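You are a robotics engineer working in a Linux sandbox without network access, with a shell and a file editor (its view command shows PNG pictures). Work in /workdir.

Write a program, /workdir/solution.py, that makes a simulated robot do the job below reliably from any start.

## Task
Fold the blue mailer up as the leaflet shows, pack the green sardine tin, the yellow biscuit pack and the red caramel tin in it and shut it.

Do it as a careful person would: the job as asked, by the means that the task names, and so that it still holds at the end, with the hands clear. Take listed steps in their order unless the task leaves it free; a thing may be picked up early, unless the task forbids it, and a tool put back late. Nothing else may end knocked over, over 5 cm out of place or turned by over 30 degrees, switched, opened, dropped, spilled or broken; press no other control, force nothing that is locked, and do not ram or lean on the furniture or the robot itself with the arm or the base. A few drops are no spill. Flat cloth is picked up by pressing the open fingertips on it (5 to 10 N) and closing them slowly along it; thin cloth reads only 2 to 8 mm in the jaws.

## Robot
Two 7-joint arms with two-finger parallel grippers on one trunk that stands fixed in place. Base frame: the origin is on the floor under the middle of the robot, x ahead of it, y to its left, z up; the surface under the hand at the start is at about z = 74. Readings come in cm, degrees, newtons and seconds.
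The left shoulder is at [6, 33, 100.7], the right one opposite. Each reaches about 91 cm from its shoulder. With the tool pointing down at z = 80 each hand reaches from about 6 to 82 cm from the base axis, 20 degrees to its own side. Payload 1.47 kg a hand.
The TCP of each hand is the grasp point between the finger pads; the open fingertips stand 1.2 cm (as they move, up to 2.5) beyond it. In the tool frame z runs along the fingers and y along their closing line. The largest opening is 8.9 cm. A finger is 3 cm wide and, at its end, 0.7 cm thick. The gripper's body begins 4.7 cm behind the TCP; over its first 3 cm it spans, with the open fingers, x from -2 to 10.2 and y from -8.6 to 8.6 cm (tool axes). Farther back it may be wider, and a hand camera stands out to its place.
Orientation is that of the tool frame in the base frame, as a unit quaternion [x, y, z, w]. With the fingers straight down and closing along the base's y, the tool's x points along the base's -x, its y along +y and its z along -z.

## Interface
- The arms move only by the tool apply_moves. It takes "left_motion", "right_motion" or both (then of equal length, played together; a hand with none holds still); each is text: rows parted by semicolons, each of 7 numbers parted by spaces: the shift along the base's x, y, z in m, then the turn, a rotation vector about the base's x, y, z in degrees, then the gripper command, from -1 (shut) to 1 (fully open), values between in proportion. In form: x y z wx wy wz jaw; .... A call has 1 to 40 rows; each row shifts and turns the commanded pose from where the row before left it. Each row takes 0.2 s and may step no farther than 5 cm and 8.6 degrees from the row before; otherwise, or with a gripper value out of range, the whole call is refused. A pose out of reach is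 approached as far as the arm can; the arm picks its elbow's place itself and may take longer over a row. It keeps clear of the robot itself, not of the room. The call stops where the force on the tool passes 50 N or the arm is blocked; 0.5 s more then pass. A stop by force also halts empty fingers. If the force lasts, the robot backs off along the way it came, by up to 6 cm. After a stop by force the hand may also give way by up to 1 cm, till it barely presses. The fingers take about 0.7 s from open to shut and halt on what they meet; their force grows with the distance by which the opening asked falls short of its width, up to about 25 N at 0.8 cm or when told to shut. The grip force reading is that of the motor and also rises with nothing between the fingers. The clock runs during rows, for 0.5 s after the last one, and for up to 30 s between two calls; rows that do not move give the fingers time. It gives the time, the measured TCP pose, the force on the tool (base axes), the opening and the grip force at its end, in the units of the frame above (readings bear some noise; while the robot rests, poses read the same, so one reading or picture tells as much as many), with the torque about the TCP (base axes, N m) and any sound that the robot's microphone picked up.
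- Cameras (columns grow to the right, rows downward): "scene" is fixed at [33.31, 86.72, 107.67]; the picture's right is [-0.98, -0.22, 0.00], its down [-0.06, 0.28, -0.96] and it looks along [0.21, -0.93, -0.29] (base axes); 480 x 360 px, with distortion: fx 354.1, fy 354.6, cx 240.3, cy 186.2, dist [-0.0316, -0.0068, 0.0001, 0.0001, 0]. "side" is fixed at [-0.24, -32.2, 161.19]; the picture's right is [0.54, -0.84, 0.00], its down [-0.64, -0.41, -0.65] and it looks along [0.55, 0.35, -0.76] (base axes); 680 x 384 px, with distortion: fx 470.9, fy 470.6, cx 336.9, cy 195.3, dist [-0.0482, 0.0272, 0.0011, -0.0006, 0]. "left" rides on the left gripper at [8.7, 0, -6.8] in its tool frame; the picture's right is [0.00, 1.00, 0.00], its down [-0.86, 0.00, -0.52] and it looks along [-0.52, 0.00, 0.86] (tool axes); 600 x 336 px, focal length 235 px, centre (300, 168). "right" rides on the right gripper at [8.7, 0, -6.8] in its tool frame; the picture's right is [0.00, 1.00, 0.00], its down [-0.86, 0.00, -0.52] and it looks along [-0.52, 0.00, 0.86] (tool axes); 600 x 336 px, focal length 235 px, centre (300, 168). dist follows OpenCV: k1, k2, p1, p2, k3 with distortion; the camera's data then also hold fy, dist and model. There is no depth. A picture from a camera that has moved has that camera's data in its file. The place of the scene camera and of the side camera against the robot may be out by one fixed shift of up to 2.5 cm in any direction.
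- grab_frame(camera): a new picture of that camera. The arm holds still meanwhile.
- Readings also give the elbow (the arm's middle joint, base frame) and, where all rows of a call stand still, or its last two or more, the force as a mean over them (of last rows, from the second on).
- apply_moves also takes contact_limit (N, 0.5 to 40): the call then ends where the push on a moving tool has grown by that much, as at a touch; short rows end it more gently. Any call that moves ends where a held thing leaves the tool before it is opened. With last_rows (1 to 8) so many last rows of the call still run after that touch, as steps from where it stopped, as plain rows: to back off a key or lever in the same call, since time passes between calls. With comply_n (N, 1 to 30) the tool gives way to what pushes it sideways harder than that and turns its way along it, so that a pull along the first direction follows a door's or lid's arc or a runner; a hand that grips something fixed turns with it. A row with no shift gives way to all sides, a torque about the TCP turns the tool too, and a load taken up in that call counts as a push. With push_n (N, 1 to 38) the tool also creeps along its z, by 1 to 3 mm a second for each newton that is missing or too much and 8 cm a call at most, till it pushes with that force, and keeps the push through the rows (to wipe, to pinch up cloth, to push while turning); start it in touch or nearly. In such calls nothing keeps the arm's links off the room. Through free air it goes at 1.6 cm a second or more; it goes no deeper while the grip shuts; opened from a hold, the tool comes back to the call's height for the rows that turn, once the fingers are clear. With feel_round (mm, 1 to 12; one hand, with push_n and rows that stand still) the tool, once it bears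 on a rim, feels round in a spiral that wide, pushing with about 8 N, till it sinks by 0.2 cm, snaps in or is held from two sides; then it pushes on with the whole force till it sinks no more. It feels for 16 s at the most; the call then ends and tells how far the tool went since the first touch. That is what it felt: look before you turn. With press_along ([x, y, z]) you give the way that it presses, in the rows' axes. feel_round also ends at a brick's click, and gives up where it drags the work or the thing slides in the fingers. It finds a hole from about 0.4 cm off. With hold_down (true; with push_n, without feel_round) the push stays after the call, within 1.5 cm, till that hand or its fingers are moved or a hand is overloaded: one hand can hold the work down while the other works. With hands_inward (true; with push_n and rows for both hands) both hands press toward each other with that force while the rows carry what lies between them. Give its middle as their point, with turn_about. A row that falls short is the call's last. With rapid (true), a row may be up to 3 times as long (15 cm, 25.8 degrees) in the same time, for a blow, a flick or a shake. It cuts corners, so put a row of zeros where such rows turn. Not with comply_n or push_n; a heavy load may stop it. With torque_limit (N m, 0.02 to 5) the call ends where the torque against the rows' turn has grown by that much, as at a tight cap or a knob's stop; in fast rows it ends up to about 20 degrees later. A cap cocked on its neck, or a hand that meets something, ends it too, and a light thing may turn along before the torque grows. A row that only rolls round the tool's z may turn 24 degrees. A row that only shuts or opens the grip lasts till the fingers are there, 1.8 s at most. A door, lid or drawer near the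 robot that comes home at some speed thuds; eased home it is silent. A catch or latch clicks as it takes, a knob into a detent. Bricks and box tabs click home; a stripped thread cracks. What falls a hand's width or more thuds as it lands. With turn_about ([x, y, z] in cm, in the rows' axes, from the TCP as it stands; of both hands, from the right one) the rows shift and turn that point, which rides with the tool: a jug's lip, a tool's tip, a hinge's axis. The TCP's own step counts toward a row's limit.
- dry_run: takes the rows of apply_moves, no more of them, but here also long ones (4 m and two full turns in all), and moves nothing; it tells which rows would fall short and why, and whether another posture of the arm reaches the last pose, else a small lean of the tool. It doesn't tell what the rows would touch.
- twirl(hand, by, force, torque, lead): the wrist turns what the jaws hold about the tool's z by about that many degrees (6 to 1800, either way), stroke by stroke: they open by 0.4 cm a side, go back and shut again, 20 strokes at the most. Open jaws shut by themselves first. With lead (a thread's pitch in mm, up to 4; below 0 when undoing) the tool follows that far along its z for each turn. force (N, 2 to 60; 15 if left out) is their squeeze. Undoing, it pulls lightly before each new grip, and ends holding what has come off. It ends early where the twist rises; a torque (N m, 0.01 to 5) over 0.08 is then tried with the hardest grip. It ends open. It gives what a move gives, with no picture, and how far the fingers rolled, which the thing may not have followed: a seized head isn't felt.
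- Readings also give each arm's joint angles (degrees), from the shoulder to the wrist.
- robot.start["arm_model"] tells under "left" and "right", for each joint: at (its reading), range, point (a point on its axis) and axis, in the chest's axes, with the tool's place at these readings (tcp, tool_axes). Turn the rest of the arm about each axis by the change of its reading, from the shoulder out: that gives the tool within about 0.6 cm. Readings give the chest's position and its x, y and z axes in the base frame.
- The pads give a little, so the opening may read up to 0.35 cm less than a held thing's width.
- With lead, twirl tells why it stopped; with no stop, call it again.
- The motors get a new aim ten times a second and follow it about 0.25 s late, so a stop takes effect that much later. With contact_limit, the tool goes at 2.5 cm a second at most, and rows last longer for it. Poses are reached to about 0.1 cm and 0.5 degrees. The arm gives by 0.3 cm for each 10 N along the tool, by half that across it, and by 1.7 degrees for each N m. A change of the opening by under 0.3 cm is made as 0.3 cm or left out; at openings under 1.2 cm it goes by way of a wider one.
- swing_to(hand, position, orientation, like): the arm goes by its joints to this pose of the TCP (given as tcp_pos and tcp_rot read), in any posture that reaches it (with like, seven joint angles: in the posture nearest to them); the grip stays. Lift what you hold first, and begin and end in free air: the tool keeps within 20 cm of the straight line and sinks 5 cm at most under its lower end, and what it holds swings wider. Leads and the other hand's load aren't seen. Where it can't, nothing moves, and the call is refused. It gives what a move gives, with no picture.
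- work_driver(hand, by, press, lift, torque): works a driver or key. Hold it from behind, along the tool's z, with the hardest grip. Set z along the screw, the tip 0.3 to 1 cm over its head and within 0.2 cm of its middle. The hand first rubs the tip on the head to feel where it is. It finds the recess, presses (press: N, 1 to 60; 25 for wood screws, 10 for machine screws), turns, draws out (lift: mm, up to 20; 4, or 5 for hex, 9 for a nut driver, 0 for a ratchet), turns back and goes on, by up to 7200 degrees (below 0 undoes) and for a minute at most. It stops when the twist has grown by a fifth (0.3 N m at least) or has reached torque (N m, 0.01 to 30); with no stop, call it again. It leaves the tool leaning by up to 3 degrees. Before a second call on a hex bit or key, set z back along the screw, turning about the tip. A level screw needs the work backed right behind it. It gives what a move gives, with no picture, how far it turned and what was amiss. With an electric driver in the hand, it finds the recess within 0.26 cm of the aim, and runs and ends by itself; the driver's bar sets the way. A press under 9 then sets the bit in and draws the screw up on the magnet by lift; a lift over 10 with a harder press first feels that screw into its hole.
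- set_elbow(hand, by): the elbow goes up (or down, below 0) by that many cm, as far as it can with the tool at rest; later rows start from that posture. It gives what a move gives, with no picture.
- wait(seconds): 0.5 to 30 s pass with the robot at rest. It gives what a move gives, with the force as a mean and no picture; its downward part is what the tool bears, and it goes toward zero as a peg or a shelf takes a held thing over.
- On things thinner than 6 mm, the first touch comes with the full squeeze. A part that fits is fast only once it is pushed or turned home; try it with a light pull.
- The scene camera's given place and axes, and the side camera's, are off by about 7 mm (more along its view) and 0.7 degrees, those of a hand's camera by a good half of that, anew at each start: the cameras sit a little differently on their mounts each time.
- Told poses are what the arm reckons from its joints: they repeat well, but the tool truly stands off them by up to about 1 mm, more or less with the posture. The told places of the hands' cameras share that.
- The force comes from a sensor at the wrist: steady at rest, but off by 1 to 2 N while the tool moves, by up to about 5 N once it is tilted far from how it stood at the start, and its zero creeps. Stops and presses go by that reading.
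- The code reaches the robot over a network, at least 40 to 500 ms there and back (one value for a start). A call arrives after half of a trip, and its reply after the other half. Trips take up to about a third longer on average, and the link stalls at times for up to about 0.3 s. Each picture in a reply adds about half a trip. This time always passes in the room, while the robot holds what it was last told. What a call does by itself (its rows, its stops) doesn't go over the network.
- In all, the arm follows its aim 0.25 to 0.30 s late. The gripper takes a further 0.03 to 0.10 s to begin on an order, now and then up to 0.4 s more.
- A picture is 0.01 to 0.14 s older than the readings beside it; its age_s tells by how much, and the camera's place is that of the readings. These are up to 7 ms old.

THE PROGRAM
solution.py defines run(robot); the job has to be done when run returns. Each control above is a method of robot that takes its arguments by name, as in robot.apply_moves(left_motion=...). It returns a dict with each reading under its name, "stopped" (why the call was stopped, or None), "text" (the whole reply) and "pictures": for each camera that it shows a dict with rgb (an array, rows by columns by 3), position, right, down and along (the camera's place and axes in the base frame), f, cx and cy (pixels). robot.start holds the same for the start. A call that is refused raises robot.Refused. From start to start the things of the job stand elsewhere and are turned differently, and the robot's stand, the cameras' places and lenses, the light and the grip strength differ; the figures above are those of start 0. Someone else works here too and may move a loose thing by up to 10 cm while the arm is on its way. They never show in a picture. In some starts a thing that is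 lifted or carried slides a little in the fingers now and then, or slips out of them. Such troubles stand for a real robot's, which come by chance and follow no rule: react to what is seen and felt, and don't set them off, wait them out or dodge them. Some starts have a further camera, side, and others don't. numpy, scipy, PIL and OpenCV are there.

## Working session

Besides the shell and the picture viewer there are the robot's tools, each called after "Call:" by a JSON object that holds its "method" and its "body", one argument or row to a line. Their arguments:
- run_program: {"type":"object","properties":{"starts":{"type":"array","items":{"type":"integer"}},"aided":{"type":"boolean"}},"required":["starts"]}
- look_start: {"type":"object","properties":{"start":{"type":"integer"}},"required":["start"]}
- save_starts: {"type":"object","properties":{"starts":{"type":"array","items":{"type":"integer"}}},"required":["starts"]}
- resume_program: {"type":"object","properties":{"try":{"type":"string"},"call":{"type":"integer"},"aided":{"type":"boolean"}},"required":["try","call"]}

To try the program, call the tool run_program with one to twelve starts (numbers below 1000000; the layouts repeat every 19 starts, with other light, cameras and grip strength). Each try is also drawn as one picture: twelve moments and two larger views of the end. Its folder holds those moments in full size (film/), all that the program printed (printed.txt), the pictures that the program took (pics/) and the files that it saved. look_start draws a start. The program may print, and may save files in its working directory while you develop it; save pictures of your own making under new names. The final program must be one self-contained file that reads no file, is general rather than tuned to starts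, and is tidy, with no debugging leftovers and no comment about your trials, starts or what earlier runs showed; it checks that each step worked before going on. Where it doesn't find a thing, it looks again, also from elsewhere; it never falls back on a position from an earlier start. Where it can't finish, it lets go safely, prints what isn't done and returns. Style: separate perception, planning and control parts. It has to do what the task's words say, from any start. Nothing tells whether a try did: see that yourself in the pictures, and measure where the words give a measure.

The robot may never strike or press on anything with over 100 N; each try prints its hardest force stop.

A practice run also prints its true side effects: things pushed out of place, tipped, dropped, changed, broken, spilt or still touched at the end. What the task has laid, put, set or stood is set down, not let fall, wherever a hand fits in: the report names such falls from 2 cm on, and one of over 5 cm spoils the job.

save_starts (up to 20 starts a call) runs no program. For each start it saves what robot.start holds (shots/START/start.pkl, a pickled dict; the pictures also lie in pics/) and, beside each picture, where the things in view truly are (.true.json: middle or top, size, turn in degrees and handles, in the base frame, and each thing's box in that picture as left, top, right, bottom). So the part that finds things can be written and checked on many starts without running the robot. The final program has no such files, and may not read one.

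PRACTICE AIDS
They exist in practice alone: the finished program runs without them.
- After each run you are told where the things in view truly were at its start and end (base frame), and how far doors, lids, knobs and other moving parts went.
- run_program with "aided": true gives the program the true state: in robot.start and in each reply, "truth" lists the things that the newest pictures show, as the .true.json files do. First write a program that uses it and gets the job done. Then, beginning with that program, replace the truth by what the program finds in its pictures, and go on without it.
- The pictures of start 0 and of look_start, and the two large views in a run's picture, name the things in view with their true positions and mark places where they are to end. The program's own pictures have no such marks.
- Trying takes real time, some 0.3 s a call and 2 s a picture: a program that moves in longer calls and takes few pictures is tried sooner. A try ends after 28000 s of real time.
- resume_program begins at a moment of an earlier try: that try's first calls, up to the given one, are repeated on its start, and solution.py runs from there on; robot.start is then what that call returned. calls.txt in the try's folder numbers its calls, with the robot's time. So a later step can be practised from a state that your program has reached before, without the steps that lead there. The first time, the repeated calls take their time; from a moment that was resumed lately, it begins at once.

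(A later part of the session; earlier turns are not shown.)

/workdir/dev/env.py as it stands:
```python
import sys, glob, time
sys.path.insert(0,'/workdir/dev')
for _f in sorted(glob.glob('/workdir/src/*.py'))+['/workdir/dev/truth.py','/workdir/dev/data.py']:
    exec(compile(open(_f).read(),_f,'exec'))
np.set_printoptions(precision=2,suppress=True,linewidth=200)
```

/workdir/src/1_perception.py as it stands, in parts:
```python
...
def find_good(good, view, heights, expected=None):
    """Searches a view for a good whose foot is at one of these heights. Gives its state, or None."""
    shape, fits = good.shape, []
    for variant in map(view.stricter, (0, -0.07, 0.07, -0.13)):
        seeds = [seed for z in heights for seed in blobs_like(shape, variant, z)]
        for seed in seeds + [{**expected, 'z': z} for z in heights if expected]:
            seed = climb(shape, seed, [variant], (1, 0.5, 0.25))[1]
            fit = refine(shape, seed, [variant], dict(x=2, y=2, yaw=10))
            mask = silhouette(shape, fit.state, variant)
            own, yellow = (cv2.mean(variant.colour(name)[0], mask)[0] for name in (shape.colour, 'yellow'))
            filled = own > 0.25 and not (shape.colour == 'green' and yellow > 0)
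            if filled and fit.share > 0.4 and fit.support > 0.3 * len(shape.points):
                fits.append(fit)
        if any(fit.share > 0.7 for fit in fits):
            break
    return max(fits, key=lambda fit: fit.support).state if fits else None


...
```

```bash
cd /workdir; sed -n 331,640p src/5_job.py; cat dev/goods.py dev/harness.py
```

```text
            self.lock_side(self.left)
            self.left.leave()

    # ---- Packing ----

    def place_for_packing(self):
        self.hold(self.right, PACK_STAGE)
        self.left.park()
        self.right.let_go()
        self.look(self.right)

    def make_room(self, pickup):
        """Draws a hemmed-in good by its top to where the hand can take it, or else takes the box away from it."""
        hand, spot = self.right, pickup.free_spot()
        path = spot and pickup.drawing(spot)
        if not path:
            self.place_for_packing()
            return
        hand.swing(*from_above(path[0]), path[1])
        hand.follow(from_above(path[0]), step=2)
        hand.draw(path[1].position - path[0].position)
        self.site.goods[pickup.good] = spot

    def approach(self, good, camera):
        """Brings the open jaws just over a loose good. Gives the camera's azimuth, or None if the good has moved."""
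        hand, goods = self.right, self.site.goods
        hover = grasp(good, goods[good], camera, 11, 3)
        hand.swing(hover, grasp(good, goods[good], camera, 0, 3), *map(hand.frame.to_base, way_in(0, 0)))
        hand.follow([hover])
        for low in (False, True, True, True):
            expected, view = goods.pop(good), self.rig.view('right')
            goods.update(self.goods_in(view, list(goods)))
            state = self.find_loose(good, view, expected)
            if state is None:
                break
            goods[good], moved = state, np.linalg.norm((place_of(state) - place_of(expected))[:2])
            turned = 0 if is_round(good) else wrap(state['yaw'] - camera, 180)
            camera += turned
            if moved > 3 or abs(turned) > 20 or Pickup(good, self.site, self.rig.mailer).room(state, camera) < 0:
                break
            hand.follow([grasp(good, state, camera, 3.3, 2)])
            if low and moved < 0.6 and abs(turned) < 4:
                return camera
        return None

    def pick(self, good, camera):
        """Takes a loose good up and brings it beside the box. Tells whether the jaws hold it."""
        hand, camera = self.right, self.approach(good, camera)
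        if camera is None or not hand.touch(4.8):
            return False
        state = self.site.goods.pop(good)
        touched = tips_of(hand.base_pose)[2] - state['z']
        if touched > BOARD_HEIGHT + 0.3:
            return False
        height = np.clip(GRIP_HEIGHT, touched + 0.15, touched + GRIP_HEIGHT)
        hand.follow([grasp(good, state, camera, height, slack) for slack in (2, 0.6, -0.5)], hold=3)
        self.carried = good
        hand.rise(5, step=1.5)
        if hand.holds(good):
            hand.move(way_in(good.width - 0.5, 0)[0], step=2.5)
        return hand.holds(good)

    def held_offset(self, good, view):
        """How far behind the fingertips the view shows the middle of the held good."""
        hand = self.right
        x, y, z = tips_of(hand.base_pose)
        expected = dict(x=x, y=y, z=z - GRIP_HEIGHT, yaw=azimuth_of(hand.base_pose.rotation[:, 0]))
        state = find_good(good, view, (z - GRIP_HEIGHT, z - GRIP_HEIGHT - 0.6), expected) or expected
        return np.clip((place_of(state) - place_of(expected)) @ hand.frame.axes[:, 1], -3, 3)

    def set_down(self, good):
        """Carries the held good into the box and lets go of it there, unless it slips out on the way."""
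        hand, width = self.right, good.width - 0.5
        x, y = landing(good, self.packed.values())
        self.accept([self.rig.view('right')], {})
        hand.move(*way_in(width, x), step=2.5)
        for _ in range(2):
            hand.rise(10.5)
            view = self.rig.view('right')
            self.accept([view], {})
            if not hand.holds(good):
                return
            middle = y - self.held_offset(good, view)
            hand.move(over_box(x, middle, 10.5, width))
            if not hand.move(over_box(x, middle, 3.8, width), step=2, contact_limit=4):
                hand.touch(3.4)
            if tips_of(hand.pose)[2] < FLOOR_HEIGHT + GRIP_HEIGHT + 0.9:
                break
        hand.shift(0.1 * UP, good.width + 0.6, hold=3)

    def note_if_packed(self, good, state):
        inside = relative(state, self.rig.mailer)
        if TRAY.distance(place_of(inside)) < 0:
            self.packed[good] = footprint(good, inside)
            self.site.goods.pop(good, None)

    def look_inside(self, *awaited):
        """Finds the packed goods and the awaited ones in the box, from over its middle. The fingers end shut."""
        hand = self.right
        hand.rise(5)
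        hand.move(over_box(0, 1, tips_of(hand.aim)[2]), over_box(0, 1, 6), step=2)
        view = self.rig.view('right')
        self.accept([view], {})
        for good in (*self.packed, *awaited):
            floor = self.rig.mailer['z'] + FLOOR_HEIGHT
            state = find_good(good, view, [floor]) or find_good(good, view, [floor + GOOD_HEIGHT])
            if state:
                self.note_if_packed(good, state)

    def push_aside(self, good):
        """Pushes a packed good towards its wall to make room for the next."""
        hand, side = self.right, np.sign(ASIDE[good])
        for _ in range(3):
            if side * (ASIDE[good] - self.packed[good].x) < 0.4:
                break
            above, beside, end = side_push(self.packed[good], ASIDE[good])
            hand.move(above)
            if not hand.move(beside, step=0.5, contact_limit=2.5):
                hand.move(end, step=0.4, contact_limit=4)
                hand.shift(-0.5 * side * X)
            self.look_inside()

    def draw_in(self):
        """Draws the goods by their tops out of the way of the wings and the tuck flap."""
        hand = self.right
        for _ in range(8):
            block = max(self.packed.values(), key=lambda block: np.linalg.norm(overhang(block)))
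            shift = overhang(block)
            if np.linalg.norm(shift) < 0.1:
                break
            hand.move(top_spot(block))
            hand.draw(hand.frame.axes @ shift)
            self.look_inside()

    def pack(self, good):
        hand, loose = self.right, self.site.goods
        for _ in attempts(f'pack the {good.name}', 12):
            hand.rise()
            if good not in loose and good not in self.packed:
                loose.update(self.search_goods([good], [hand.frame.to_base(pose) for pose in side_lookouts()]))
                self.note_if_packed(good, loose[good])
            if good in self.packed:
                break
            pickup = Pickup(good, self.site, self.rig.mailer)
            camera = pickup.camera()
            if camera is None:
                self.make_room(pickup)
            elif self.pick(good, camera):
                self.set_down(good)
                self.look_inside(good)
                if good in self.packed and good in ASIDE:
                    self.push_aside(good)
                if len(self.packed) == len(GOODS):
                    self.draw_in()
                hand.leave()
            else:
                hand.grip(good.width + 2)
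            self.carried = None

    def pack_sardine_tin(self):
        self.pack(SARDINES)

    def pack_biscuit_pack(self):
        self.pack(BISCUITS)

    def pack_caramel_tin(self):
        self.pack(CARAMELS)

    # ---- The lid ----

    def fold_wing(self, hand, firmness):
        self.hold(self.other(hand), LID_STAGE)
        entry, arc, out = wing_fold(182 + 3 * firmness)
        hand.enter(entry, arc)
        hand.move(*arc, step=1.2)
        self.rig.wait(2 + 6 * firmness)
        hand.move(*out, step=1.5)
        hand.move(at_gate(hand.aim))
        self.rig.mailer[f'{hand.side} wing'] = 93

    def fold_tuck_flap(self, hand, firmness):
        self.hold(self.other(hand), LID_STAGE)
        entry, arc, out = tuck_fold(116 + 5 * firmness)
        hand.enter(entry, arc)
        hand.move(arc[0], hold=1)
        hand.move(*arc[1:])
        hand.move(*out)
        hand.move(at_gate(hand.aim))
        self.rig.mailer['tuck'] = 59

    def fold_lid_flaps(self):
        """The wings have to rest square to the lid or a little beyond, or they catch on the side walls."""
        left, right = self.left, self.right
        folds = (('tuck', 45, self.fold_tuck_flap, right), ('right wing', 88, self.fold_wing, right),
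                 ('left wing', 88, self.fold_wing, left))
        for attempt in range(3):
            for flap, least, fold, hand in folds:
                if self.angle(flap) < least:
                    fold(hand, attempt)
            for hand in (left, right):
                if hand.wall_grip:
                    hand.let_go()
            flaps = {flap: self.angle(flap) for flap, *_ in folds}
            right.enter([lid_lookout()])
            seen = self.accept([self.rig.view('right')], flaps)
            right.leave()
            if not seen:
                self.look(right, flaps)
            if all(self.angle(flap) >= least for flap, least, *_ in folds):
                break

    def swing_lid(self, hand):
        """Swings the lid down with the tuck flap steered in. Tells whether it came right down."""
        entry, swing, home = lid_shut(min(60, self.angle('lid')))
        hand.enter(entry, swing + home)
        if not hand.move(*swing, step=1, contact_limit=14):
            hand.move(*home[:2], step=1)
            hand.move(*home[2:], step=0.5, contact_limit=14)
        came_down = tips_of(hand.pose)[2] < LID_CREASE[2] + 0.7
        hand.rise(24, step=2)
        hand.leave()
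        return came_down

    def shut_lid(self):
        """The right hand pins the box by a side wall meanwhile, since bending the tuck flap would push it away."""
        left, right = self.left, self.right
        for attempt in attempts('shut the lid', 4):
            beside, on_wall = wall_press(27 + 3 * attempt)
            right.enter([beside, on_wall])
            right.pin(15)
            self.look(left, {'lid': self.angle('lid')})
            pressed_home = right.is_at(on_wall, 1) and self.swing_lid(left)
            right.move(beside)
            right.leave()
            self.rig.mailer['tuck'] = 90 if pressed_home else 62
            self.look(right, {'lid': 90 if pressed_home else 40})
            if pressed_home and self.angle('lid') > 82:
                break
        left.park()
        right.park()

    # ---- The whole ----

    def steps(self):
        return [self.survey, self.fold_front_wall, self.fold_back_wall, self.prepare_right_side, self.prepare_left_side,
                self.lock_right_side, self.lock_left_side, self.place_for_packing, self.pack_sardine_tin,
                self.pack_biscuit_pack, self.pack_caramel_tin, self.fold_lid_flaps, self.shut_lid]

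    def clear_hands(self):
        """Sets down what is carried, lets go of the mailer and takes both hands away from it."""
        if 'x' not in self.rig.mailer:
            return
        with suppress(Trouble):
            if self.carried and self.right.holds(self.carried):
                self.right.touch(12)
        self.carried = None
        for hand in sorted((self.left, self.right), key=lambda hand: bool(hand.wall_grip)):
            for _ in range(2):
                with suppress(Trouble):
                    hand.back_off()
                    break

    def take_stock(self):
        """Finds after a setback where the mailer stands, and how far the creases that are still free are folded."""
        if not self.site:
            return
        views = [self.rig.view(camera) for camera in ('left', 'right')]
        if not self.accept(views, {}):
            self.search_mailer(views + [self.rig.view('scene')], sweep=60)
        for hand in (self.left, self.right):
            creases = ['lid'] if self.is_locked('right') else ['front', 'back']
            creases += [] if self.is_locked(hand.side) else [f'{hand.side} outer wall', f'{hand.side} inner wall']
            self.look(hand, {crease: self.angle(crease) for crease in creases})


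def run(robot):
    job = Job(robot)
    to_do = job.steps()
    for setbacks in range(4):
        try:
            if setbacks:
                job.take_stock()
            while to_do:
                to_do[0]()
                del to_do[0]
            print('The mailer is folded, packed and shut.')
            return
        except Trouble as trouble:
            print(f'Setback: {trouble}.')
            job.clear_hands()
    print('Not done:', ', '.join(step.__name__.replace('_', ' ') for step in to_do))
exec(open('/workdir/dev/env.py').read())
import os, re
bad = n = 0
for run in sorted(sum((glob.glob('/workdir/runs/' + a) for a in sys.argv[1:]), [])):
    for f in sorted(glob.glob(run + '/p[0-9]*_right.pkl')):
        d = pickle.load(open(f, 'rb')); by = d['by'].split(':')[0]
        if by not in ('approach', 'search_goods', 'look_inside'): continue
        v = View(runpic(f)[0], d['mount']); m = d['mailer']
        for g in GOODS:
            t = d['truth'].get(g.name); st = find_good(g, v, [74.3] if by == 'look_inside' else [75, 74])
            ts = dict(x=t['centre'][0], y=t['centre'][1], z=t['centre'][2] - 1, yaw=t['yaw'])
            whole = lambda s: v.shows(v.project(g.shape.rim(s))).all()
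            inbox = TRAY.distance(place_of(relative(ts, m))) < 0 and m['front'] > 50
            if st and whole(st):
                n += 1; e = place_of(st) - place_of(ts)
                if np.linalg.norm(e[:2]) > 0.6 and inbox == (by == 'look_inside') or np.linalg.norm(e[:2]) > 2.5: bad += 1; print(f[14:-4], by, g.name[:3], 'err', e)
            elif whole(ts) and g.name in d['fresh'] and inbox == (by == 'look_inside') and not st: bad += 1; print(f[14:-4], by, g.name[:3], 'MISS')
print(n, bad)

# ---- development harness ----
import pickle, time, traceback, sys
LOG = open('log.txt', 'w')
D = dict(n=0, seen={}, T={}, t0=time.time(), last={})
def log(*a): print(*a, file=LOG); LOG.flush()
def fm(v, n=1): return '(' + ','.join(('%.*f' % (n, x)).replace('0.', '.') if abs(x) < 1 else '%.*f' % (n, x) for x in v) + ')'
def note(r):
    D['seen'] = {t['name']: t for t in r.get('truth', [])}; D['T'].update(D['seen'])
def changes():
    st = true_state(D['seen']); out = []
    for k, v in SHORT.items():
        if k in st and abs(st[k] - D['last'].get(k, 0)) > 1.6: out.append('%s=%.0f' % (v, st[k])); D['last'][k] = st[k]
    m = D['seen'].get('blue mailer')
    if m:
        b = vec(*m['centre'], m['yaw'] / 4, m['tilt'] / 4)
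        if abs(b - D.get('box', 0)).max() > .26: D['box'] = b; out.append('box%s y%.0f t%.0f' % (fm(m['centre']), m['yaw'], m['tilt']))
    for g in GOODS:
        t = D['seen'].get(g.name)
        if t and 'rig' in D and 'x' in D['rig'].mailer:
            b = vec(*t['centre'], t['tilt'] / 8)
            if abs(b - D.get(g.name, b * 0)).max() > .3:
                if g.name in D:
                    f = Frame(D['rig'].mailer, 'right'); out.append('%s%s y%.0f t%.0f' % (g.name.split()[1][:3], fm((b[:3] - f.origin) @ f.axes), (t['yaw'] - D['rig'].mailer['yaw']) % 180, t['tilt']))
                D[g.name] = b
    return ' '.join(out)
def caller():
    f = sys._getframe(2)
    while f and not isinstance(f.f_locals.get('self'), Job): f = f.f_back
    return '%s:%d' % (f.f_code.co_name, f.f_lineno) if f else ''
_call = Rig.call
def call(self, control, **a):
    D['rig'] = self
    r = _call(self, control, **a)
    D['n'] += 1; note(r)
    side = a.get('hand') or next((s for s in SIDES if s + '_motion' in a), None)
    t = ''
    for s, h in self.hands.items() if 'x' in self.mailer else ():
        if s == side:
            t = ' %s:%s f%s' % (s[0], fm(tips_of(h.pose)), fm(h.force, 0)) + (' q%s' % np.round(h.reading('joint angles')).astype(int).tolist() if control == 'swing_to' else ' w%.2f' % h.pose.width if h.pose.width < 8.8 else '') + t
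        elif np.linalg.norm(h.force) > 3.5: t += ' %s:f%s' % (s[0], fm(h.force, 0))
    extra = [l.replace('the force on the tool changed by as much as was asked', 'TOUCH').split('; the commanded')[0].replace('out of reach, approached as far as the arm can', 'REACH') for l in r['text'].split('\n') if l and not any(l.startswith(k) for k in ('clock', 'left_', 'right_', 'chest', 'left joints', 'right joints', 'truth', 'stops so far'))]
    log('#%d %s%s | %s %s' % (D['n'], caller(), t.replace(', ', ','), changes(), '!! ' + ' / '.join(extra) if extra else ''))
    return r
Rig.call = call
def view(self, camera):
    r = self.robot.grab_frame(camera=camera); D['n'] += 1; note(r)
    c = r['pictures'][camera]; mount = self.hands[camera].mount if camera in self.hands else np.zeros(6)
    cv2.imwrite('p%03d_%s.png' % (D['n'], camera), c['rgb'][..., ::-1])
    pickle.dump(dict({k: v for k, v in c.items() if k != 'rgb'}, truth=dict(D['T']), fresh=list(D['seen']), mount=mount, mailer=dict(self.mailer), by=caller(), hands={s: tuple(h.base_pose) for s, h in self.hands.items()}), open('p%03d_%s.pkl' % (D['n'], camera), 'wb'))
    ch = changes()
    if ch: log('#%d pic | %s' % (D['n'], ch))
    return View(c, mount)
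Rig.view = view
_track = track_mailer
def track_mailer(views, state, doubts):
    t0 = time.process_time(); fit = _track(views, state, doubts); tr = true_state(D['seen']); t = ''
    pickle.dump((state, doubts, len(views), fit.state), open('t%03d.pkl' % D['n'], 'wb'))
    if 'x' in tr:
        d = (place_of(fit.state) - place_of(tr)) @ rot_z(tr['yaw'])
        t = 'err%s %.1f ' % (fm(d[:2], 2), wrap(fit.state['yaw'] - tr['yaw'])) + ' '.join('%s %.0f/%.0f' % (SHORT[k], fit.state[k], tr[k]) for k in SHORT if k in tr and (k in doubts or abs(fit.state[k] - tr[k]) > 5))
    log('   fit#%d %s share %.2f n%d %s (%.1fs)' % (D['n'], caller(), fit.share, fit.support, t, time.process_time() - t0))
    return fit
_find = find_good
def find_good(good, view, height, expected=None):
    st = _find(good, view, height, expected); t = D['seen'].get(good.name)
    if st or t: log('   good#%d %s %s' % (D['n'], good.name.split()[1][:3], 'MISS' if not st else 'untrue' if not t else 'err%s %.0f' % (fm((place_of(st) + UP - t['centre']) @ rot_z(D['rig'].mailer['yaw']), 2), 0 if good is CARAMELS else wrap(st['yaw'] - t['yaw'], 180))))
    return st
class Resumed:
    def __init__(s, robot, start): s.__dict__.update(robot=robot, start={**start, **robot.start})
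    def __getattr__(s, k): return getattr(s.robot, k)
def checkpoint(job, name):
    rig = job.rig
    if __import__('os').path.exists('ck_%s.pkl' % name): name += '_again'
    data = {k: v for k, v in vars(job).items() if not isinstance(v, (Rig, Hand, Site)) and k not in ('packed', 'carried')}
    site = job.site and (job.site.near, job.site.far, tuple(job.site.board), {g.name: v for g, v in job.site.goods.items()})
    pickle.dump(dict(job=plain(data), packed={g.name: tuple(b) for g, b in job.packed.items()}, site=site, mailer=rig.mailer, hands={s: (h.mount, tuple(h.base_aim), h.wall_grip and tuple(h.wall_grip)) for s, h in rig.hands.items()}, start={k: rig.robot.start[k] for k in ('arm_model', 'chest position')}, n=D['n']), open('ck_%s.pkl' % name, 'wb'))
    log('==== %s at #%d t=%.0f real=%.0f' % (name, D['n'], rig.readings['clock'], time.time() - D['t0']))
def plain(data): return {k: ('T', type(v).__name__, tuple(v)) if hasattr(v, '_fields') else v for k, v in data.items()}
_refine = refine
def refine(shape, state, views, spreads, calibrate=False):
    fit = _refine(shape, state, views, spreads, calibrate)
    if calibrate:
        tr = true_state(D['T']); log('   cal share %.2f n%d mount %s %s' % (fit.share, fit.support, fm(fit.mount, 2), fm(place_of(fit.state) - place_of(tr), 2) if 'x' in tr else ''))
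    return fit
_station = Site.station
def station(self, stage, mailer, lenience=0):
    t0 = time.process_time(); s = _station(self, stage, mailer, lenience)
    if s is not mailer: log('   station', fm([mailer[k] for k in PLACE]), '->', s and fm([s[k] for k in PLACE]), '%.1fs' % (time.process_time() - t0))
    return s
Site.station = station
class Enough(Exception): pass
_run, _init, _steps, _clear = run, Job.__init__, Job.steps, Job.clear_hands
def init(job, robot):
    ck = pickle.load(open(RESUME[0] + '/ck_%s.pkl' % RESUME[1], 'rb')) if RESUME else None
    _init(job, Resumed(robot, ck['start']) if ck else robot); D['job'] = job
    if ck:
        job.rig.mailer = ck['mailer']; D['n'] = ck['n']
        if ck['site']:
            job.site = S = Site.__new__(Site); S.models = {s: h.model for s, h in job.rig.hands.items()}; S.near, S.far = ck['site'][:2]; S.board = Block(*ck['site'][2]); job.packed = {g: Block(*ck['packed'][g.name]) for g in GOODS if g.name in ck.get('packed', ())}; S.goods = {g: ck['site'][3][g.name] for g in GOODS if g.name in ck['site'][3]}
        for s, h in job.rig.hands.items(): c = ck['hands'][s]; h.mount, h.base_aim, h.wall_grip = c[0], Pose(*c[1]), Pose(*c[2]) if len(c) > 2 and c[2] else None
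def steps(job):
    def wrapped(step):
        def go():
            checkpoint(job, step.__name__)
            if step.__name__ == UNTIL: raise Enough()
            step()
        go.__name__ = step.__name__
        return go
    S = _steps(job); names = [s.__name__ for s in S]
    return [wrapped(s) for s in S[names.index(RESUME[1]) if RESUME else 0:]]
def clear_hands(job):
    log('TROUBLE', sys.exc_info()[1])
    for c in ('scene', 'left', 'right'): job.rig.view(c)
    _clear(job)
Job.__init__, Job.steps, Job.clear_hands = init, steps, clear_hands
def run(robot):
    note(robot.start)
    try: _run(robot); checkpoint(D['job'], 'end')
    except Enough: pass
    except Exception: log(traceback.format_exc()[-1500:]); print(traceback.format_exc()[-500:])
```

```bash
cd /workdir; ls dev; (time python3 dev/goods.py '068_*' > /tmp/g68.txt) 2>&1 | grep real & (time python3 dev/goods.py '069_start2*' > /tmp/g69.txt) 2>&1 | grep real; wait; cat /tmp/g68.txt /tmp/g69.txt
```

```text
data.py
edges.pkl
edit.py
env.py
errs.py
goods.py
harness.py
ik1.py
kin.py
lib0.py
lib1.py
lib2.py
plan.py
rect.py
show.py
steps.py
topdown.py
truth.py
real	0m45.780s
real	0m51.886s
068_start12/p019_right search_goods gre err [ 0.68 -0.08 -1.  ]
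068_start12/p260_right approach yel err [-0.1   1.21 -1.  ]
068_start12/p292_right approach yel err [-0.6   0.07  0.  ]
068_start13/p019_right search_goods gre err [ 1.01  0.01 -1.  ]
068_start13/p261_right approach red err [0.48 0.49 0.  ]
068_start14/p019_right search_goods red err [-0.78 -0.15  0.  ]
068_start15/p019_right search_goods gre MISS
068_start15/p023_right search_goods gre err [-0.96 -0.02 -1.  ]
068_start16/p019_right search_goods yel err [-0.8  -0.38  0.  ]
068_start17/p260_right approach yel err [ 0.42 -1.54 -1.  ]
068_start18/p019_right search_goods gre err [ 0.51  0.66 -1.  ]
068_start4/p280_right approach red err [-0.62 -0.03  0.  ]
068_start4/p282_right approach yel err [ 1.89 -0.21 -1.  ]
068_start9/p019_right search_goods red err [-0.79  0.13  0.  ]
350 14
069_start20/p019_right search_goods gre err [ 1.18  0.41 -1.  ]
069_start21/p019_right search_goods red err [-0.68 -0.19  0.  ]
069_start21/p274_right approach red err [-0.72  0.08  0.  ]
069_start24/p019_right search_goods gre err [ 0.78 -0.53 -1.  ]
069_start24/p303_right approach red MISS
069_start24/p325_right search_goods gre err [ 0.16 -1.55  1.  ]
069_start24/p325_right search_goods yel err [-0.43 -0.5  -1.  ]
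069_start24/p347_right search_goods gre MISS
069_start24/p347_right search_goods yel err [-0.46 -0.47 -1.  ]
069_start24/p362_right search_goods gre err [ 1.28 -1.39  1.  ]
069_start24/p362_right search_goods yel err [-0.47 -0.46 -1.  ]
069_start24/p386_right search_goods gre MISS
069_start24/p413_right search_goods gre err [ 1.26 -1.38  1.  ]
069_start24/p413_right search_goods yel err [-0.47 -0.44 -1.  ]
069_start24/p437_right search_goods gre err [ 1.26 -1.41  1.  ]
069_start24/p437_right search_goods yel err [-0.45 -0.45 -1.  ]
069_start24/p450_right search_goods gre err [ 1.29 -1.41  1.  ]
069_start24/p450_right search_goods yel err [-0.44 -0.51 -1.  ]
069_start24/p472_right search_goods gre err [ 1.3  -1.43  1.  ]
069_start24/p485_right search_goods gre err [-0.24 -1.62  1.  ]
069_start24/p485_right search_goods yel err [-0.46 -0.48 -1.  ]
069_start25/p019_right search_goods red err [-0.61 -0.01  0.  ]
069_start25/p264_right approach gre err [ 0.6   0.65 -1.  ]
069_start26/p019_right search_goods gre err [ 0.72  0.01 -1.  ]
069_start26/p019_right search_goods red MISS
069_start26/p025_right search_goods gre err [ 0.8  -0.49 -1.  ]
069_start27/p019_right search_goods gre err [ 1.17  0.3  -1.  ]
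069_start27/p019_right search_goods red err [-0.65  0.2   0.  ]
069_start27/p273_right approach red err [0.18 0.77 0.  ]
069_start27/p275_right approach yel err [ 0.04 -1.61 -1.  ]
317 30
```

```bash
cd /workdir; sed -i 's/map(view.stricter, (0, -0.07, 0.07, -0.13))/map(view.stricter, (0, -0.07, 0.035, 0.07, -0.13))/' src/1_perception.py; (python3 dev/goods.py '068_*' > /tmp/g68b.txt) & (python3 dev/goods.py '069_start2*' > /tmp/g69b.txt); wait; diff /tmp/g68.txt /tmp/g68b.txt; diff /tmp/g69.txt /tmp/g69b.txt
```

```text
8a9
> 068_start15/p272_right approach yel err [ 0.94 -1.95 -1.  ]
11a13
> 068_start18/p276_right approach red err [-0.17  0.71  0.  ]
15c17
< 350 14
---
> 350 16
3c3
< 069_start21/p274_right approach red err [-0.72  0.08  0.  ]
---
> 069_start21/p274_right approach red err [-0.69  0.1   0.  ]
6d5
< 069_start24/p325_right search_goods gre err [ 0.16 -1.55  1.  ]
10d8
< 069_start24/p362_right search_goods gre err [ 1.28 -1.39  1.  ]
12d9
< 069_start24/p386_right search_goods gre MISS
23d19
< 069_start25/p264_right approach gre err [ 0.6   0.65 -1.  ]
31c27
< 317 30
---
> 318 26
```

```bash
cd /workdir; ls dev/extra.py 2>/dev/null; ./B none; cat S; cat V
```

```text
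#!/bin/bash
# S run : one-paragraph summary of each start of a run
for r in /workdir/runs/$1_*; do echo "$(basename $r): $(grep -E '^====' $r/log.txt | sed -E 's/==== ([a-z]+)_?([a-z]*)[a-z_]* at #([0-9]+) t=([0-9]+).*/\1\2:\3/' | sed 's/prepare/p/; s/fold/f/; s/lock/l/; s/place/pl/; s/pack/k/' | tr '\n' ' ') $(grep '==== end' $r/log.txt | grep -o 't=.*')"; grep -B1 -E "TROUBLE|Error" $r/log.txt | cut -c1-170 | grep -v '^--' | head -${2:-4}; done
#!/bin/bash
# V run from to [width]: log lines between two call numbers
f=/workdir/runs/$1/log.txt
awk -v a=$2 -v b=$3 '{ if (match($0,/#[0-9]+/)) n=substr($0,RSTART+1,RLENGTH-1)+0; if (n>=a && n<=b) print }' $f | sed -E 's/  */ /g; s/stopped in row ([0-9]+) \((right|left) hand\): /r\1 /; s/the held thing left the tool/LEFT/; s/accept:[0-9]* share //; s/^(#[0-9]+) ([a-z_]{1,6})[a-z_]*:([0-9]+)/\1 \2/; s/ \| *$//; s/-0,/0,/g; s/-0\)/0)/g' | cut -c1-${4:-150}
```

Call:
{"method": "run_program", "body": {
  "starts": [20,24,25,16,28,30,31,32,33,34],
  "aided": true
}}

```text
start 20: the program ran to its end; ended at 1472 s after 624 calls; force stops 0; side effects: none; picture: runs/072_start20/film.png
truly, at the start (base frame, cm): blue mailer middle [34.1, 29.2, 74.1], turned -95.0 degrees; green sardine tin middle [55.8, -9.6, 76.0], turned 99.0 degrees; blue mailer inside top [34.5, 29.1, 74.3], turned -95.0 degrees; yellow biscuit pack middle [46.4, -11.1, 76.0], turned 99.0 degrees; red caramel tin middle [37.2, -12.5, 76.0], turned 99.0 degrees; blue mailer back wall middle [44.5, 28.3, 74.1], turned to 0.0 degrees (shut 90.0, open 0.0); blue mailer lid middle [54.7, 27.4, 74.1], turned to 0.0 degrees (shut 90.0, open 0.0); blue mailer left back ear middle [45.5, 41.8, 74.1], turned to 0.0 degrees (shut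 90.0, open 0.0); blue mailer right back ear middle [43.2, 14.8, 74.1], turned to 0.0 degrees (shut 90.0, open 0.0); blue mailer left lid wing middle [55.8, 39.9, 74.2], turned to 0.0 degrees (shut 90.0, open 0.0); blue mailer right lid wing middle [53.7, 14.9, 74.1], turned to 0.0 degrees (shut 90.0, open 0.0); blue mailer left outer wall middle [35.4, 43.7, 74.1], turned to 0.0 degrees (shut 90.0, open 0.0); blue mailer right outer wall middle [32.9, 14.6, 74.1], turned to -0.0 degrees (shut 90.0, open 0.0); blue mailer tuck flap middle [64.5, 26.6, 74.2], turned to -0.0 degrees (shut 90.0, open 0.0); blue mailer front wall middle [23.8, 30.0, 74.1], turned to -0.0 degrees (shut 90.0, open 0.0); blue mailer left wall top middle [35.7, 47.8, 74.1], turned to 0.0 degrees (shut 90.0, open 0.0)
truly, at the end (base frame, cm): blue mailer middle [45.1, 19.0, 74.1], turned -95.0 degrees; green sardine tin middle [44.6, 12.2, 75.3], turned -6.0 degrees; blue mailer inside top [45.5, 19.0, 74.3], turned -95.0 degrees; yellow biscuit pack middle [46.4, -11.1, 76.0], turned 99.0 degrees; red caramel tin middle [37.2, -12.4, 76.0], turned 99.0 degrees; goods board middle [45.9, -11.1, 74.5], turned 99.0 degrees; blue mailer right lid wing middle [50.8, 5.9, 88.2], turned to -0.1 degrees (shut 90.0, open 0.0); blue mailer left lid wing middle [53.1, 30.9, 88.2], turned to -0.7 degrees (shut 90.0, open 0.0); blue mailer right wall top middle [44.1, 8.6, 81.7], turned to 87.3 degrees (shut 90.0, open 0.0); blue mailer left wall top middle [46.1, 29.5, 81.7], turned to 79.2 degrees (shut 90.0, open 0.0); blue mailer left front ear middle [42.5, 29.8, 77.7], turned to 89.6 degrees (shut 90.0, open 0.0); blue mailer right outer wall middle [44.1, 8.2, 77.9], turned to 89.6 degrees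 (shut 90.0, open 0.0); blue mailer left outer wall middle [46.1, 29.8, 77.9], turned to 89.7 degrees (shut 90.0, open 0.0); blue mailer right front ear middle [40.6, 8.9, 77.7], turned to 89.6 degrees (shut 90.0, open 0.0); blue mailer right inner wall middle [44.2, 8.9, 78.0], turned to 92.2 degrees (shut 90.0, open 0.0); blue mailer left inner wall middle [46.0, 29.1, 78.1], turned to 100.1 degrees (shut 90.0, open 0.0)
truly, parts that move: blue mailer back wall turns from 90 (shut) to 0 (open) degrees: 0 at the start, 0 to 89.3 on the way, 89.3 at the end; blue mailer lid turns from 90 (shut) to 0 (open) degrees: 0 at the start, -9 to 14 on the way, -0.5 at the end; blue mailer left back ear turns from 90 (shut) to 0 (open) degrees: 0 at the start, -5.3 to 148.8 on the way, 89.6 at the end; blue mailer right back ear turns from 90 (shut) to 0 (open) degrees: 0 at the start, -5.3 to 148.8 on the way, 89.6 at the end; blue mailer left lid wing turns from 90 (shut) to 0 (open) degrees: 0 at the start, -0.9 to 9.1 on the way, -0.7 at the end; blue mailer right lid wing turns from 90 (shut) to 0 (open) degrees: 0 at the start, -0.1 to 0 on the way, -0.1 at the end; blue mailer left outer wall turns from 90 (shut) to 0 (open) degrees: 0 at the start, 0 to 90.4 on the way, 89.7 at the end; blue mailer right outer wall turns from 90 (shut) to 0 (open) degrees: -0 at the start, -0 to 90.4 on the way, 89.6 at the end
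Setback: the right arm cannot reach.
Setback: could not pack the yellow biscuit pack.
Setback: could not pack the yellow biscuit pack.
Setback: could not pack the yellow biscuit pack.
Not done: pack biscuit pack, pack caramel tin, fold lid flaps, shut lid

start 24: the program ran to its end; ended at 1051 s after 450 calls; force stops 0; side effects: none; picture: runs/072_start24/film.png
truly, at the start (base frame, cm): blue mailer middle [38.6, 23.3, 74.1], turned -72.0 degrees; green sardine tin middle [51.7, -31.4, 76.0], turned 31.0 degrees; blue mailer inside top [39.0, 23.4, 74.3], turned -72.0 degrees; yellow biscuit pack middle [46.8, -23.2, 76.0], turned 31.0 degrees; red caramel tin middle [42.1, -15.3, 76.0], turned 31.0 degrees; blue mailer right outer wall middle [43.1, 9.4, 74.1], turned to 0.0 degrees (shut 90.0, open 0.0); blue mailer right wall top middle [44.4, 5.5, 74.1], turned to 0.0 degrees (shut 90.0, open 0.0); blue mailer right back ear middle [52.6, 13.6, 74.1], turned to 0.0 degrees (shut 90.0, open 0.0); blue mailer right inner wall middle [45.6, 1.7, 74.1], turned to 0.0 degrees (shut 90.0, open 0.0); goods board middle [46.6, -22.8, 74.5], turned 31.0 degrees; blue mailer right front ear middle [33.0, 7.3, 74.1], turned to -0.0 degrees (shut 90.0, open 0.0); blue mailer back wall middle [48.5, 26.5, 74.1], turned to -0.0 degrees (shut 90.0, open 0.0); blue mailer front wall middle [28.8, 20.1, 74.1], turned to 0.0 degrees (shut 90.0, open 0.0); blue mailer right lid wing middle [62.2, 17.8, 74.1], turned to 0.0 degrees (shut 90.0, open 0.0); blue mailer lid middle [58.3, 29.7, 74.1], turned to -0.0 degrees (shut 90.0, open 0.0); blue mailer left outer wall middle [34.1, 37.2, 74.1], turned to 0.0 degrees (shut 90.0, open 0.0)
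truly, at the end (base frame, cm): blue mailer middle [47.2, 19.0, 74.1], turned -96.0 degrees; green sardine tin middle [47.1, 13.7, 75.3], turned 174.0 degrees; blue mailer inside top [47.6, 19.0, 74.3], turned -96.0 degrees; yellow biscuit pack middle [48.2, 25.0, 75.3], turned 174.0 degrees; red caramel tin middle [47.4, 19.3, 75.3], turned 24.0 degrees; goods board middle [46.6, -22.8, 74.5], turned 31.0 degrees; blue mailer right wall top middle [46.1, 8.6, 81.7], turned to 85.8 degrees (shut 90.0, open 0.0); blue mailer left wall top middle [48.3, 29.5, 81.7], turned to 79.8 degrees (shut 90.0, open 0.0); blue mailer left front ear middle [44.7, 29.9, 77.8], turned to 89.6 degrees (shut 90.0, open 0.0); blue mailer right outer wall middle [46.0, 8.2, 77.9], turned to 89.7 degrees (shut 90.0, open 0.0); blue mailer right front ear middle [42.4, 9.0, 77.8], turned to 89.6 degrees (shut 90.0, open 0.0); blue mailer left outer wall middle [48.4, 29.8, 77.9], turned to 89.7 degrees (shut 90.0, open 0.0); blue mailer right inner wall middle [46.1, 8.9, 78.0], turned to 93.7 degrees (shut 90.0, open 0.0); blue mailer left inner wall middle [48.3, 29.1, 78.1], turned to 99.6 degrees (shut 90.0, open 0.0); blue mailer right lid wing middle [46.2, 9.5, 78.6], turned to 91.9 degrees (shut 90.0, open 0.0); blue mailer left lid wing middle [48.3, 28.5, 78.6], turned to 92.2 degrees (shut 90.0, open 0.0)
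truly, parts that move: blue mailer right outer wall turns from 90 (shut) to 0 (open) degrees: 0 at the start, -0.1 to 90.4 on the way, 89.7 at the end; blue mailer right wall top turns from 90 (shut) to 0 (open) degrees: 0 at the start, -1.3 to 88 on the way, 85.8 at the end; blue mailer right back ear turns from 90 (shut) to 0 (open) degrees: 0 at the start, -5.2 to 145.5 on the way, 89.6 at the end; blue mailer right inner wall turns from 90 (shut) to 0 (open) degrees: 0 at the start, 0 to 136.9 on the way, 93.7 at the end; blue mailer right front ear turns from 90 (shut) to 0 (open) degrees: -0 at the start, -6.3 to 148.7 on the way, 89.6 at the end; blue mailer back wall turns from 90 (shut) to 0 (open) degrees: -0 at the start, -0 to 91 on the way, 91 at the end; blue mailer front wall turns from 90 (shut) to 0 (open) degrees: 0 at the start, 0 to 138.1 on the way, 89.3 at the end; blue mailer right lid wing turns from 90 (shut) to 0 (open) degrees: 0 at the start, -16.2 to 163 on the way, 91.9 at the end
The mailer is folded, packed and shut.

start 25: the program ran to its end; ended at 1026 s after 446 calls; force stops 0; side effects: none; picture: runs/072_start25/film.png
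truly, at the start (base frame, cm): blue mailer middle [45.3, 34.0, 74.1], turned -109.0 degrees; green sardine tin middle [45.3, -3.2, 76.0], turned -144.0 degrees; blue mailer inside top [45.7, 33.9, 74.3], turned -109.0 degrees; yellow biscuit pack middle [50.8, -10.9, 76.0], turned -144.0 degrees; red caramel tin middle [56.3, -18.5, 76.0], turned -144.0 degrees; goods board middle [51.1, -11.3, 74.5], turned -144.0 degrees; blue mailer left outer wall middle [50.2, 47.8, 74.1], turned to 0.0 degrees (shut 90.0, open 0.0); blue mailer left wall top middle [51.5, 51.7, 74.1], turned to 0.0 degrees (shut 90.0, open 0.0); blue mailer left front ear middle [40.1, 50.2, 74.1], turned to -0.0 degrees (shut 90.0, open 0.0); blue mailer front wall middle [35.5, 37.5, 74.1], turned to 0.0 degrees (shut 90.0, open 0.0); blue mailer right inner wall middle [37.7, 12.6, 74.1], turned to 0.0 degrees (shut 90.0, open 0.0); blue mailer left back ear middle [59.5, 43.4, 74.1], turned to 0.0 degrees (shut 90.0, open 0.0); blue mailer back wall middle [55.1, 30.6, 74.1], turned to -0.0 degrees (shut 90.0, open 0.0); blue mailer left inner wall middle [52.9, 55.5, 74.1], turned to 0.0 degrees (shut 90.0, open 0.0); blue mailer right wall top middle [39.1, 16.4, 74.1], turned to 0.0 degrees (shut 90.0, open 0.0); blue mailer right back ear middle [50.5, 17.9, 74.1], turned to 0.0 degrees (shut 90.0, open 0.0)
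truly, at the end (base frame, cm): blue mailer middle [47.3, 19.1, 74.1], turned -96.0 degrees; green sardine tin middle [47.2, 14.2, 75.3], turned 162.0 degrees; blue mailer inside top [47.7, 19.1, 74.3], turned -96.0 degrees; yellow biscuit pack middle [47.9, 25.2, 75.3], turned -5.0 degrees; red caramel tin middle [47.5, 20.0, 75.3], turned -151.0 degrees; goods board middle [51.1, -11.3, 74.5], turned -144.0 degrees; blue mailer right wall top middle [46.2, 8.6, 81.7], turned to 79.4 degrees (shut 90.0, open 0.0); blue mailer left wall top middle [48.4, 29.6, 81.7], turned to 80.9 degrees (shut 90.0, open 0.0); blue mailer left front ear middle [44.7, 29.9, 77.8], turned to 89.6 degrees (shut 90.0, open 0.0); blue mailer right outer wall middle [46.2, 8.3, 77.9], turned to 89.7 degrees (shut 90.0, open 0.0); blue mailer right front ear middle [42.6, 9.0, 77.8], turned to 89.6 degrees (shut 90.0, open 0.0); blue mailer right inner wall middle [46.3, 9.0, 78.1], turned to 100.0 degrees (shut 90.0, open 0.0); blue mailer right lid wing middle [46.3, 9.5, 78.7], turned to 91.8 degrees (shut 90.0, open 0.0); blue mailer left outer wall middle [48.4, 29.9, 77.9], turned to 89.7 degrees (shut 90.0, open 0.0); blue mailer right back ear middle [49.8, 8.3, 77.7], turned to 89.6 degrees (shut 90.0, open 0.0); blue mailer left inner wall middle [48.3, 29.2, 78.1], turned to 98.5 degrees (shut 90.0, open 0.0)
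truly, parts that move: blue mailer left outer wall turns from 90 (shut) to 0 (open) degrees: 0 at the start, 0 to 90.4 on the way, 89.7 at the end; blue mailer left wall top turns from 90 (shut) to 0 (open) degrees: 0 at the start, 0 to 81.2 on the way, 80.9 at the end; blue mailer left front ear turns from 90 (shut) to 0 (open) degrees: -0 at the start, -5.6 to 151.9 on the way, 89.6 at the end; blue mailer front wall turns from 90 (shut) to 0 (open) degrees: 0 at the start, 0 to 137.7 on the way, 89.3 at the end; blue mailer right inner wall turns from 90 (shut) to 0 (open) degrees: 0 at the start, 0 to 134.3 on the way, 100 at the end; blue mailer left back ear turns from 90 (shut) to 0 (open) degrees: 0 at the start, -5.3 to 149.9 on the way, 89.6 at the end; blue mailer back wall turns from 90 (shut) to 0 (open) degrees: -0 at the start, -0 to 91 on the way, 91 at the end; blue mailer left inner wall turns from 90 (shut) to 0 (open) degrees: 0 at the start, 0 to 134.5 on the way, 98.5 at the end
The mailer is folded, packed and shut.

start 16: the program ran to its end; ended at 1037 s after 457 calls; force stops 0; side effects: none; picture: runs/072_start16/film.png
truly, at the start (base frame, cm): blue mailer middle [40.2, 12.4, 74.1], turned -122.0 degrees; green sardine tin middle [62.7, -32.9, 76.0], turned 114.0 degrees; blue mailer inside top [40.5, 12.2, 74.3], turned -122.0 degrees; yellow biscuit pack middle [54.1, -36.8, 76.0], turned 114.0 degrees; red caramel tin middle [45.6, -40.7, 76.0], turned 114.0 degrees; goods board middle [53.6, -37.0, 74.5], turned 114.0 degrees; blue mailer back wall middle [49.0, 6.9, 74.1], turned to -0.0 degrees (shut 90.0, open 0.0); blue mailer left back ear middle [56.0, 18.5, 74.1], turned to 0.0 degrees (shut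 90.0, open 0.0); blue mailer lid middle [57.7, 1.5, 74.1], turned to 0.0 degrees (shut 90.0, open 0.0); blue mailer left outer wall middle [47.8, 24.8, 74.1], turned to 0.0 degrees (shut 90.0, open 0.0); blue mailer left lid wing middle [64.4, 12.2, 74.1], turned to 0.0 degrees (shut 90.0, open 0.0); blue mailer right back ear middle [41.8, -4.5, 74.1], turned to 0.0 degrees (shut 90.0, open 0.0); blue mailer left wall top middle [50.0, 28.3, 74.1], turned to 0.0 degrees (shut 90.0, open 0.0); blue mailer front wall middle [31.3, 17.8, 74.1], turned to 0.0 degrees (shut 90.0, open 0.0); blue mailer right outer wall middle [32.5, 0.0, 74.1], turned to 0.0 degrees (shut 90.0, open 0.0); blue mailer right lid wing middle [51.2, -9.2, 74.1], turned to 0.0 degrees (shut 90.0, open 0.0)
truly, at the end (base frame, cm): blue mailer middle [47.3, 19.1, 74.1], turned -96.0 degrees; green sardine tin middle [47.3, 13.7, 75.3], turned 173.0 degrees; blue mailer inside top [47.7, 19.1, 74.3], turned -96.0 degrees; yellow biscuit pack middle [47.7, 25.4, 75.3], turned 173.0 degrees; red caramel tin middle [47.1, 19.3, 75.3], turned 146.0 degrees; goods board middle [53.6, -37.0, 74.5], turned 114.0 degrees; blue mailer left wall top middle [48.4, 29.6, 81.7], turned to 79.1 degrees (shut 90.0, open 0.0); blue mailer right wall top middle [46.2, 8.6, 81.7], turned to 84.9 degrees (shut 90.0, open 0.0); blue mailer left front ear middle [44.7, 29.9, 77.8], turned to 89.6 degrees (shut 90.0, open 0.0); blue mailer left outer wall middle [48.4, 29.9, 77.9], turned to 89.7 degrees (shut 90.0, open 0.0); blue mailer right outer wall middle [46.2, 8.3, 77.9], turned to 89.7 degrees (shut 90.0, open 0.0); blue mailer right front ear middle [42.6, 9.0, 77.8], turned to 89.6 degrees (shut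 90.0, open 0.0); blue mailer left inner wall middle [48.3, 29.2, 78.1], turned to 100.3 degrees (shut 90.0, open 0.0); blue mailer left lid wing middle [48.3, 28.6, 78.7], turned to 93.8 degrees (shut 90.0, open 0.0); blue mailer right inner wall middle [46.3, 9.0, 78.0], turned to 94.5 degrees (shut 90.0, open 0.0); blue mailer right lid wing middle [46.4, 9.5, 78.7], turned to 91.5 degrees (shut 90.0, open 0.0)
truly, parts that move: blue mailer back wall turns from 90 (shut) to 0 (open) degrees: -0 at the start, -0 to 91 on the way, 91 at the end; blue mailer left back ear turns from 90 (shut) to 0 (open) degrees: 0 at the start, -5.3 to 151 on the way, 89.6 at the end; blue mailer lid turns from 90 (shut) to 0 (open) degrees: 0 at the start, -9.3 to 90.2 on the way, 90.2 at the end; blue mailer left outer wall turns from 90 (shut) to 0 (open) degrees: 0 at the start, 0 to 90.4 on the way, 89.7 at the end; blue mailer left lid wing turns from 90 (shut) to 0 (open) degrees: 0 at the start, -0.9 to 166.5 on the way, 93.8 at the end; blue mailer right back ear turns from 90 (shut) to 0 (open) degrees: 0 at the start, -5.3 to 145.1 on the way, 89.6 at the end; blue mailer left wall top turns from 90 (shut) to 0 (open) degrees: 0 at the start, -0.3 to 80.3 on the way, 79.1 at the end; blue mailer front wall turns from 90 (shut) to 0 (open) degrees: 0 at the start, 0 to 134.8 on the way, 89.3 at the end
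The mailer is folded, packed and shut.

start 28: the program ran to its end; ended at 959 s after 452 calls; force stops 0; side effects: none; picture: runs/072_start28/film.png
truly, at the start (base frame, cm): blue mailer middle [44.1, 11.0, 74.1], turned -110.0 degrees; green sardine tin middle [65.4, -26.4, 76.0], turned 127.0 degrees; blue mailer inside top [44.5, 10.9, 74.3], turned -110.0 degrees; yellow biscuit pack middle [57.9, -32.2, 76.0], turned 127.0 degrees; red caramel tin middle [50.5, -37.8, 76.0], turned 127.0 degrees; blue mailer back wall middle [53.9, 7.5, 74.1], turned to -0.0 degrees (shut 90.0, open 0.0); blue mailer right outer wall middle [39.1, -2.7, 74.1], turned to 0.0 degrees (shut 90.0, open 0.0); blue mailer right back ear middle [49.2, -5.2, 74.1], turned to 0.0 degrees (shut 90.0, open 0.0); blue mailer front wall middle [34.3, 14.6, 74.1], turned to 0.0 degrees (shut 90.0, open 0.0); blue mailer right wall top middle [37.7, -6.5, 74.1], turned to 0.0 degrees (shut 90.0, open 0.0); blue mailer right front ear middle [29.8, 1.8, 74.1], turned to -0.0 degrees (shut 90.0, open 0.0); blue mailer lid middle [63.5, 4.0, 74.1], turned to 0.0 degrees (shut 90.0, open 0.0); blue mailer left outer wall middle [49.1, 24.8, 74.1], turned to 0.0 degrees (shut 90.0, open 0.0); blue mailer left back ear middle [58.3, 20.2, 74.1], turned to 0.0 degrees (shut 90.0, open 0.0); blue mailer right inner wall middle [36.4, -10.3, 74.1], turned to 0.0 degrees (shut 90.0, open 0.0); blue mailer right lid wing middle [59.3, -7.8, 74.1], turned to 0.0 degrees (shut 90.0, open 0.0)
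truly, at the end (base frame, cm): blue mailer middle [47.6, 19.3, 74.1], turned -96.0 degrees; green sardine tin middle [47.6, 14.0, 75.3], turned 175.0 degrees; blue mailer inside top [48.0, 19.2, 74.3], turned -96.0 degrees; yellow biscuit pack middle [48.3, 25.2, 75.3], turned 174.0 degrees; red caramel tin middle [48.6, 19.6, 75.3], turned 162.0 degrees; goods board middle [57.5, -32.5, 74.5], turned 127.0 degrees; blue mailer right wall top middle [46.6, 8.8, 81.7], turned to 78.3 degrees (shut 90.0, open 0.0); blue mailer left wall top middle [48.6, 29.7, 81.7], turned to 80.8 degrees (shut 90.0, open 0.0); blue mailer left front ear middle [45.0, 30.1, 77.8], turned to 89.6 degrees (shut 90.0, open 0.0); blue mailer right outer wall middle [46.5, 8.5, 77.9], turned to 89.7 degrees (shut 90.0, open 0.0); blue mailer right front ear middle [42.9, 9.1, 77.8], turned to 89.6 degrees (shut 90.0, open 0.0); blue mailer right inner wall middle [46.6, 9.2, 78.1], turned to 101.0 degrees (shut 90.0, open 0.0); blue mailer right lid wing middle [46.7, 9.6, 78.7], turned to 91.2 degrees (shut 90.0, open 0.0); blue mailer left outer wall middle [48.6, 30.0, 77.9], turned to 89.7 degrees (shut 90.0, open 0.0); blue mailer right back ear middle [50.2, 8.4, 77.7], turned to 89.6 degrees (shut 90.0, open 0.0); blue mailer left inner wall middle [48.6, 29.3, 78.1], turned to 98.5 degrees (shut 90.0, open 0.0)
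truly, parts that move: blue mailer back wall turns from 90 (shut) to 0 (open) degrees: -0 at the start, -0 to 91 on the way, 90.5 at the end; blue mailer right outer wall turns from 90 (shut) to 0 (open) degrees: 0 at the start, 0 to 90.4 on the way, 89.7 at the end; blue mailer right back ear turns from 90 (shut) to 0 (open) degrees: 0 at the start, -4.9 to 149.3 on the way, 89.6 at the end; blue mailer front wall turns from 90 (shut) to 0 (open) degrees: 0 at the start, 0 to 137.9 on the way, 89.6 at the end; blue mailer right wall top turns from 90 (shut) to 0 (open) degrees: 0 at the start, -1.2 to 80.3 on the way, 78.3 at the end; blue mailer right front ear turns from 90 (shut) to 0 (open) degrees: -0 at the start, -6 to 149.5 on the way, 89.6 at the end; blue mailer lid turns from 90 (shut) to 0 (open) degrees: 0 at the start, -9.1 to 90.6 on the way, 90.6 at the end; blue mailer left outer wall turns from 90 (shut) to 0 (open) degrees: 0 at the start, 0 to 90.4 on the way, 89.7 at the end
The mailer is folded, packed and shut.

start 30: the program ran to its end; ended at 1103 s after 479 calls; force stops 0; side effects: none; picture: runs/072_start30/film.png
truly, at the start (base frame, cm): blue mailer middle [43.6, 17.8, 74.1], turned -114.0 degrees; green sardine tin middle [39.2, -20.2, 76.0], turned -140.0 degrees; blue mailer inside top [44.0, 17.6, 74.3], turned -114.0 degrees; yellow biscuit pack middle [45.3, -27.5, 76.0], turned -140.0 degrees; red caramel tin middle [51.2, -34.6, 76.0], turned -140.0 degrees; blue mailer back wall middle [53.1, 13.5, 74.1], turned to -0.0 degrees (shut 90.0, open 0.0); blue mailer right outer wall middle [37.6, 4.5, 74.1], turned to 0.0 degrees (shut 90.0, open 0.0); blue mailer front wall middle [34.2, 22.1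, 74.1], turned to 0.0 degrees (shut 90.0, open 0.0); blue mailer right back ear middle [47.4, 1.2, 74.1], turned to 0.0 degrees (shut 90.0, open 0.0); blue mailer right wall top middle [35.9, 0.8, 74.1], turned to 0.0 degrees (shut 90.0, open 0.0); blue mailer right front ear middle [28.7, 9.7, 74.1], turned to -0.0 degrees (shut 90.0, open 0.0); blue mailer left outer wall middle [49.7, 31.1, 74.1], turned to 0.0 degrees (shut 90.0, open 0.0); blue mailer left back ear middle [58.6, 25.8, 74.1], turned to 0.0 degrees (shut 90.0, open 0.0); blue mailer lid middle [62.4, 9.2, 74.1], turned to 0.0 degrees (shut 90.0, open 0.0); blue mailer right inner wall middle [34.2, -2.9, 74.1], turned to 0.0 degrees (shut 90.0, open 0.0); blue mailer left front ear middle [39.9, 34.3, 74.1], turned to -0.0 degrees (shut 90.0, open 0.0)
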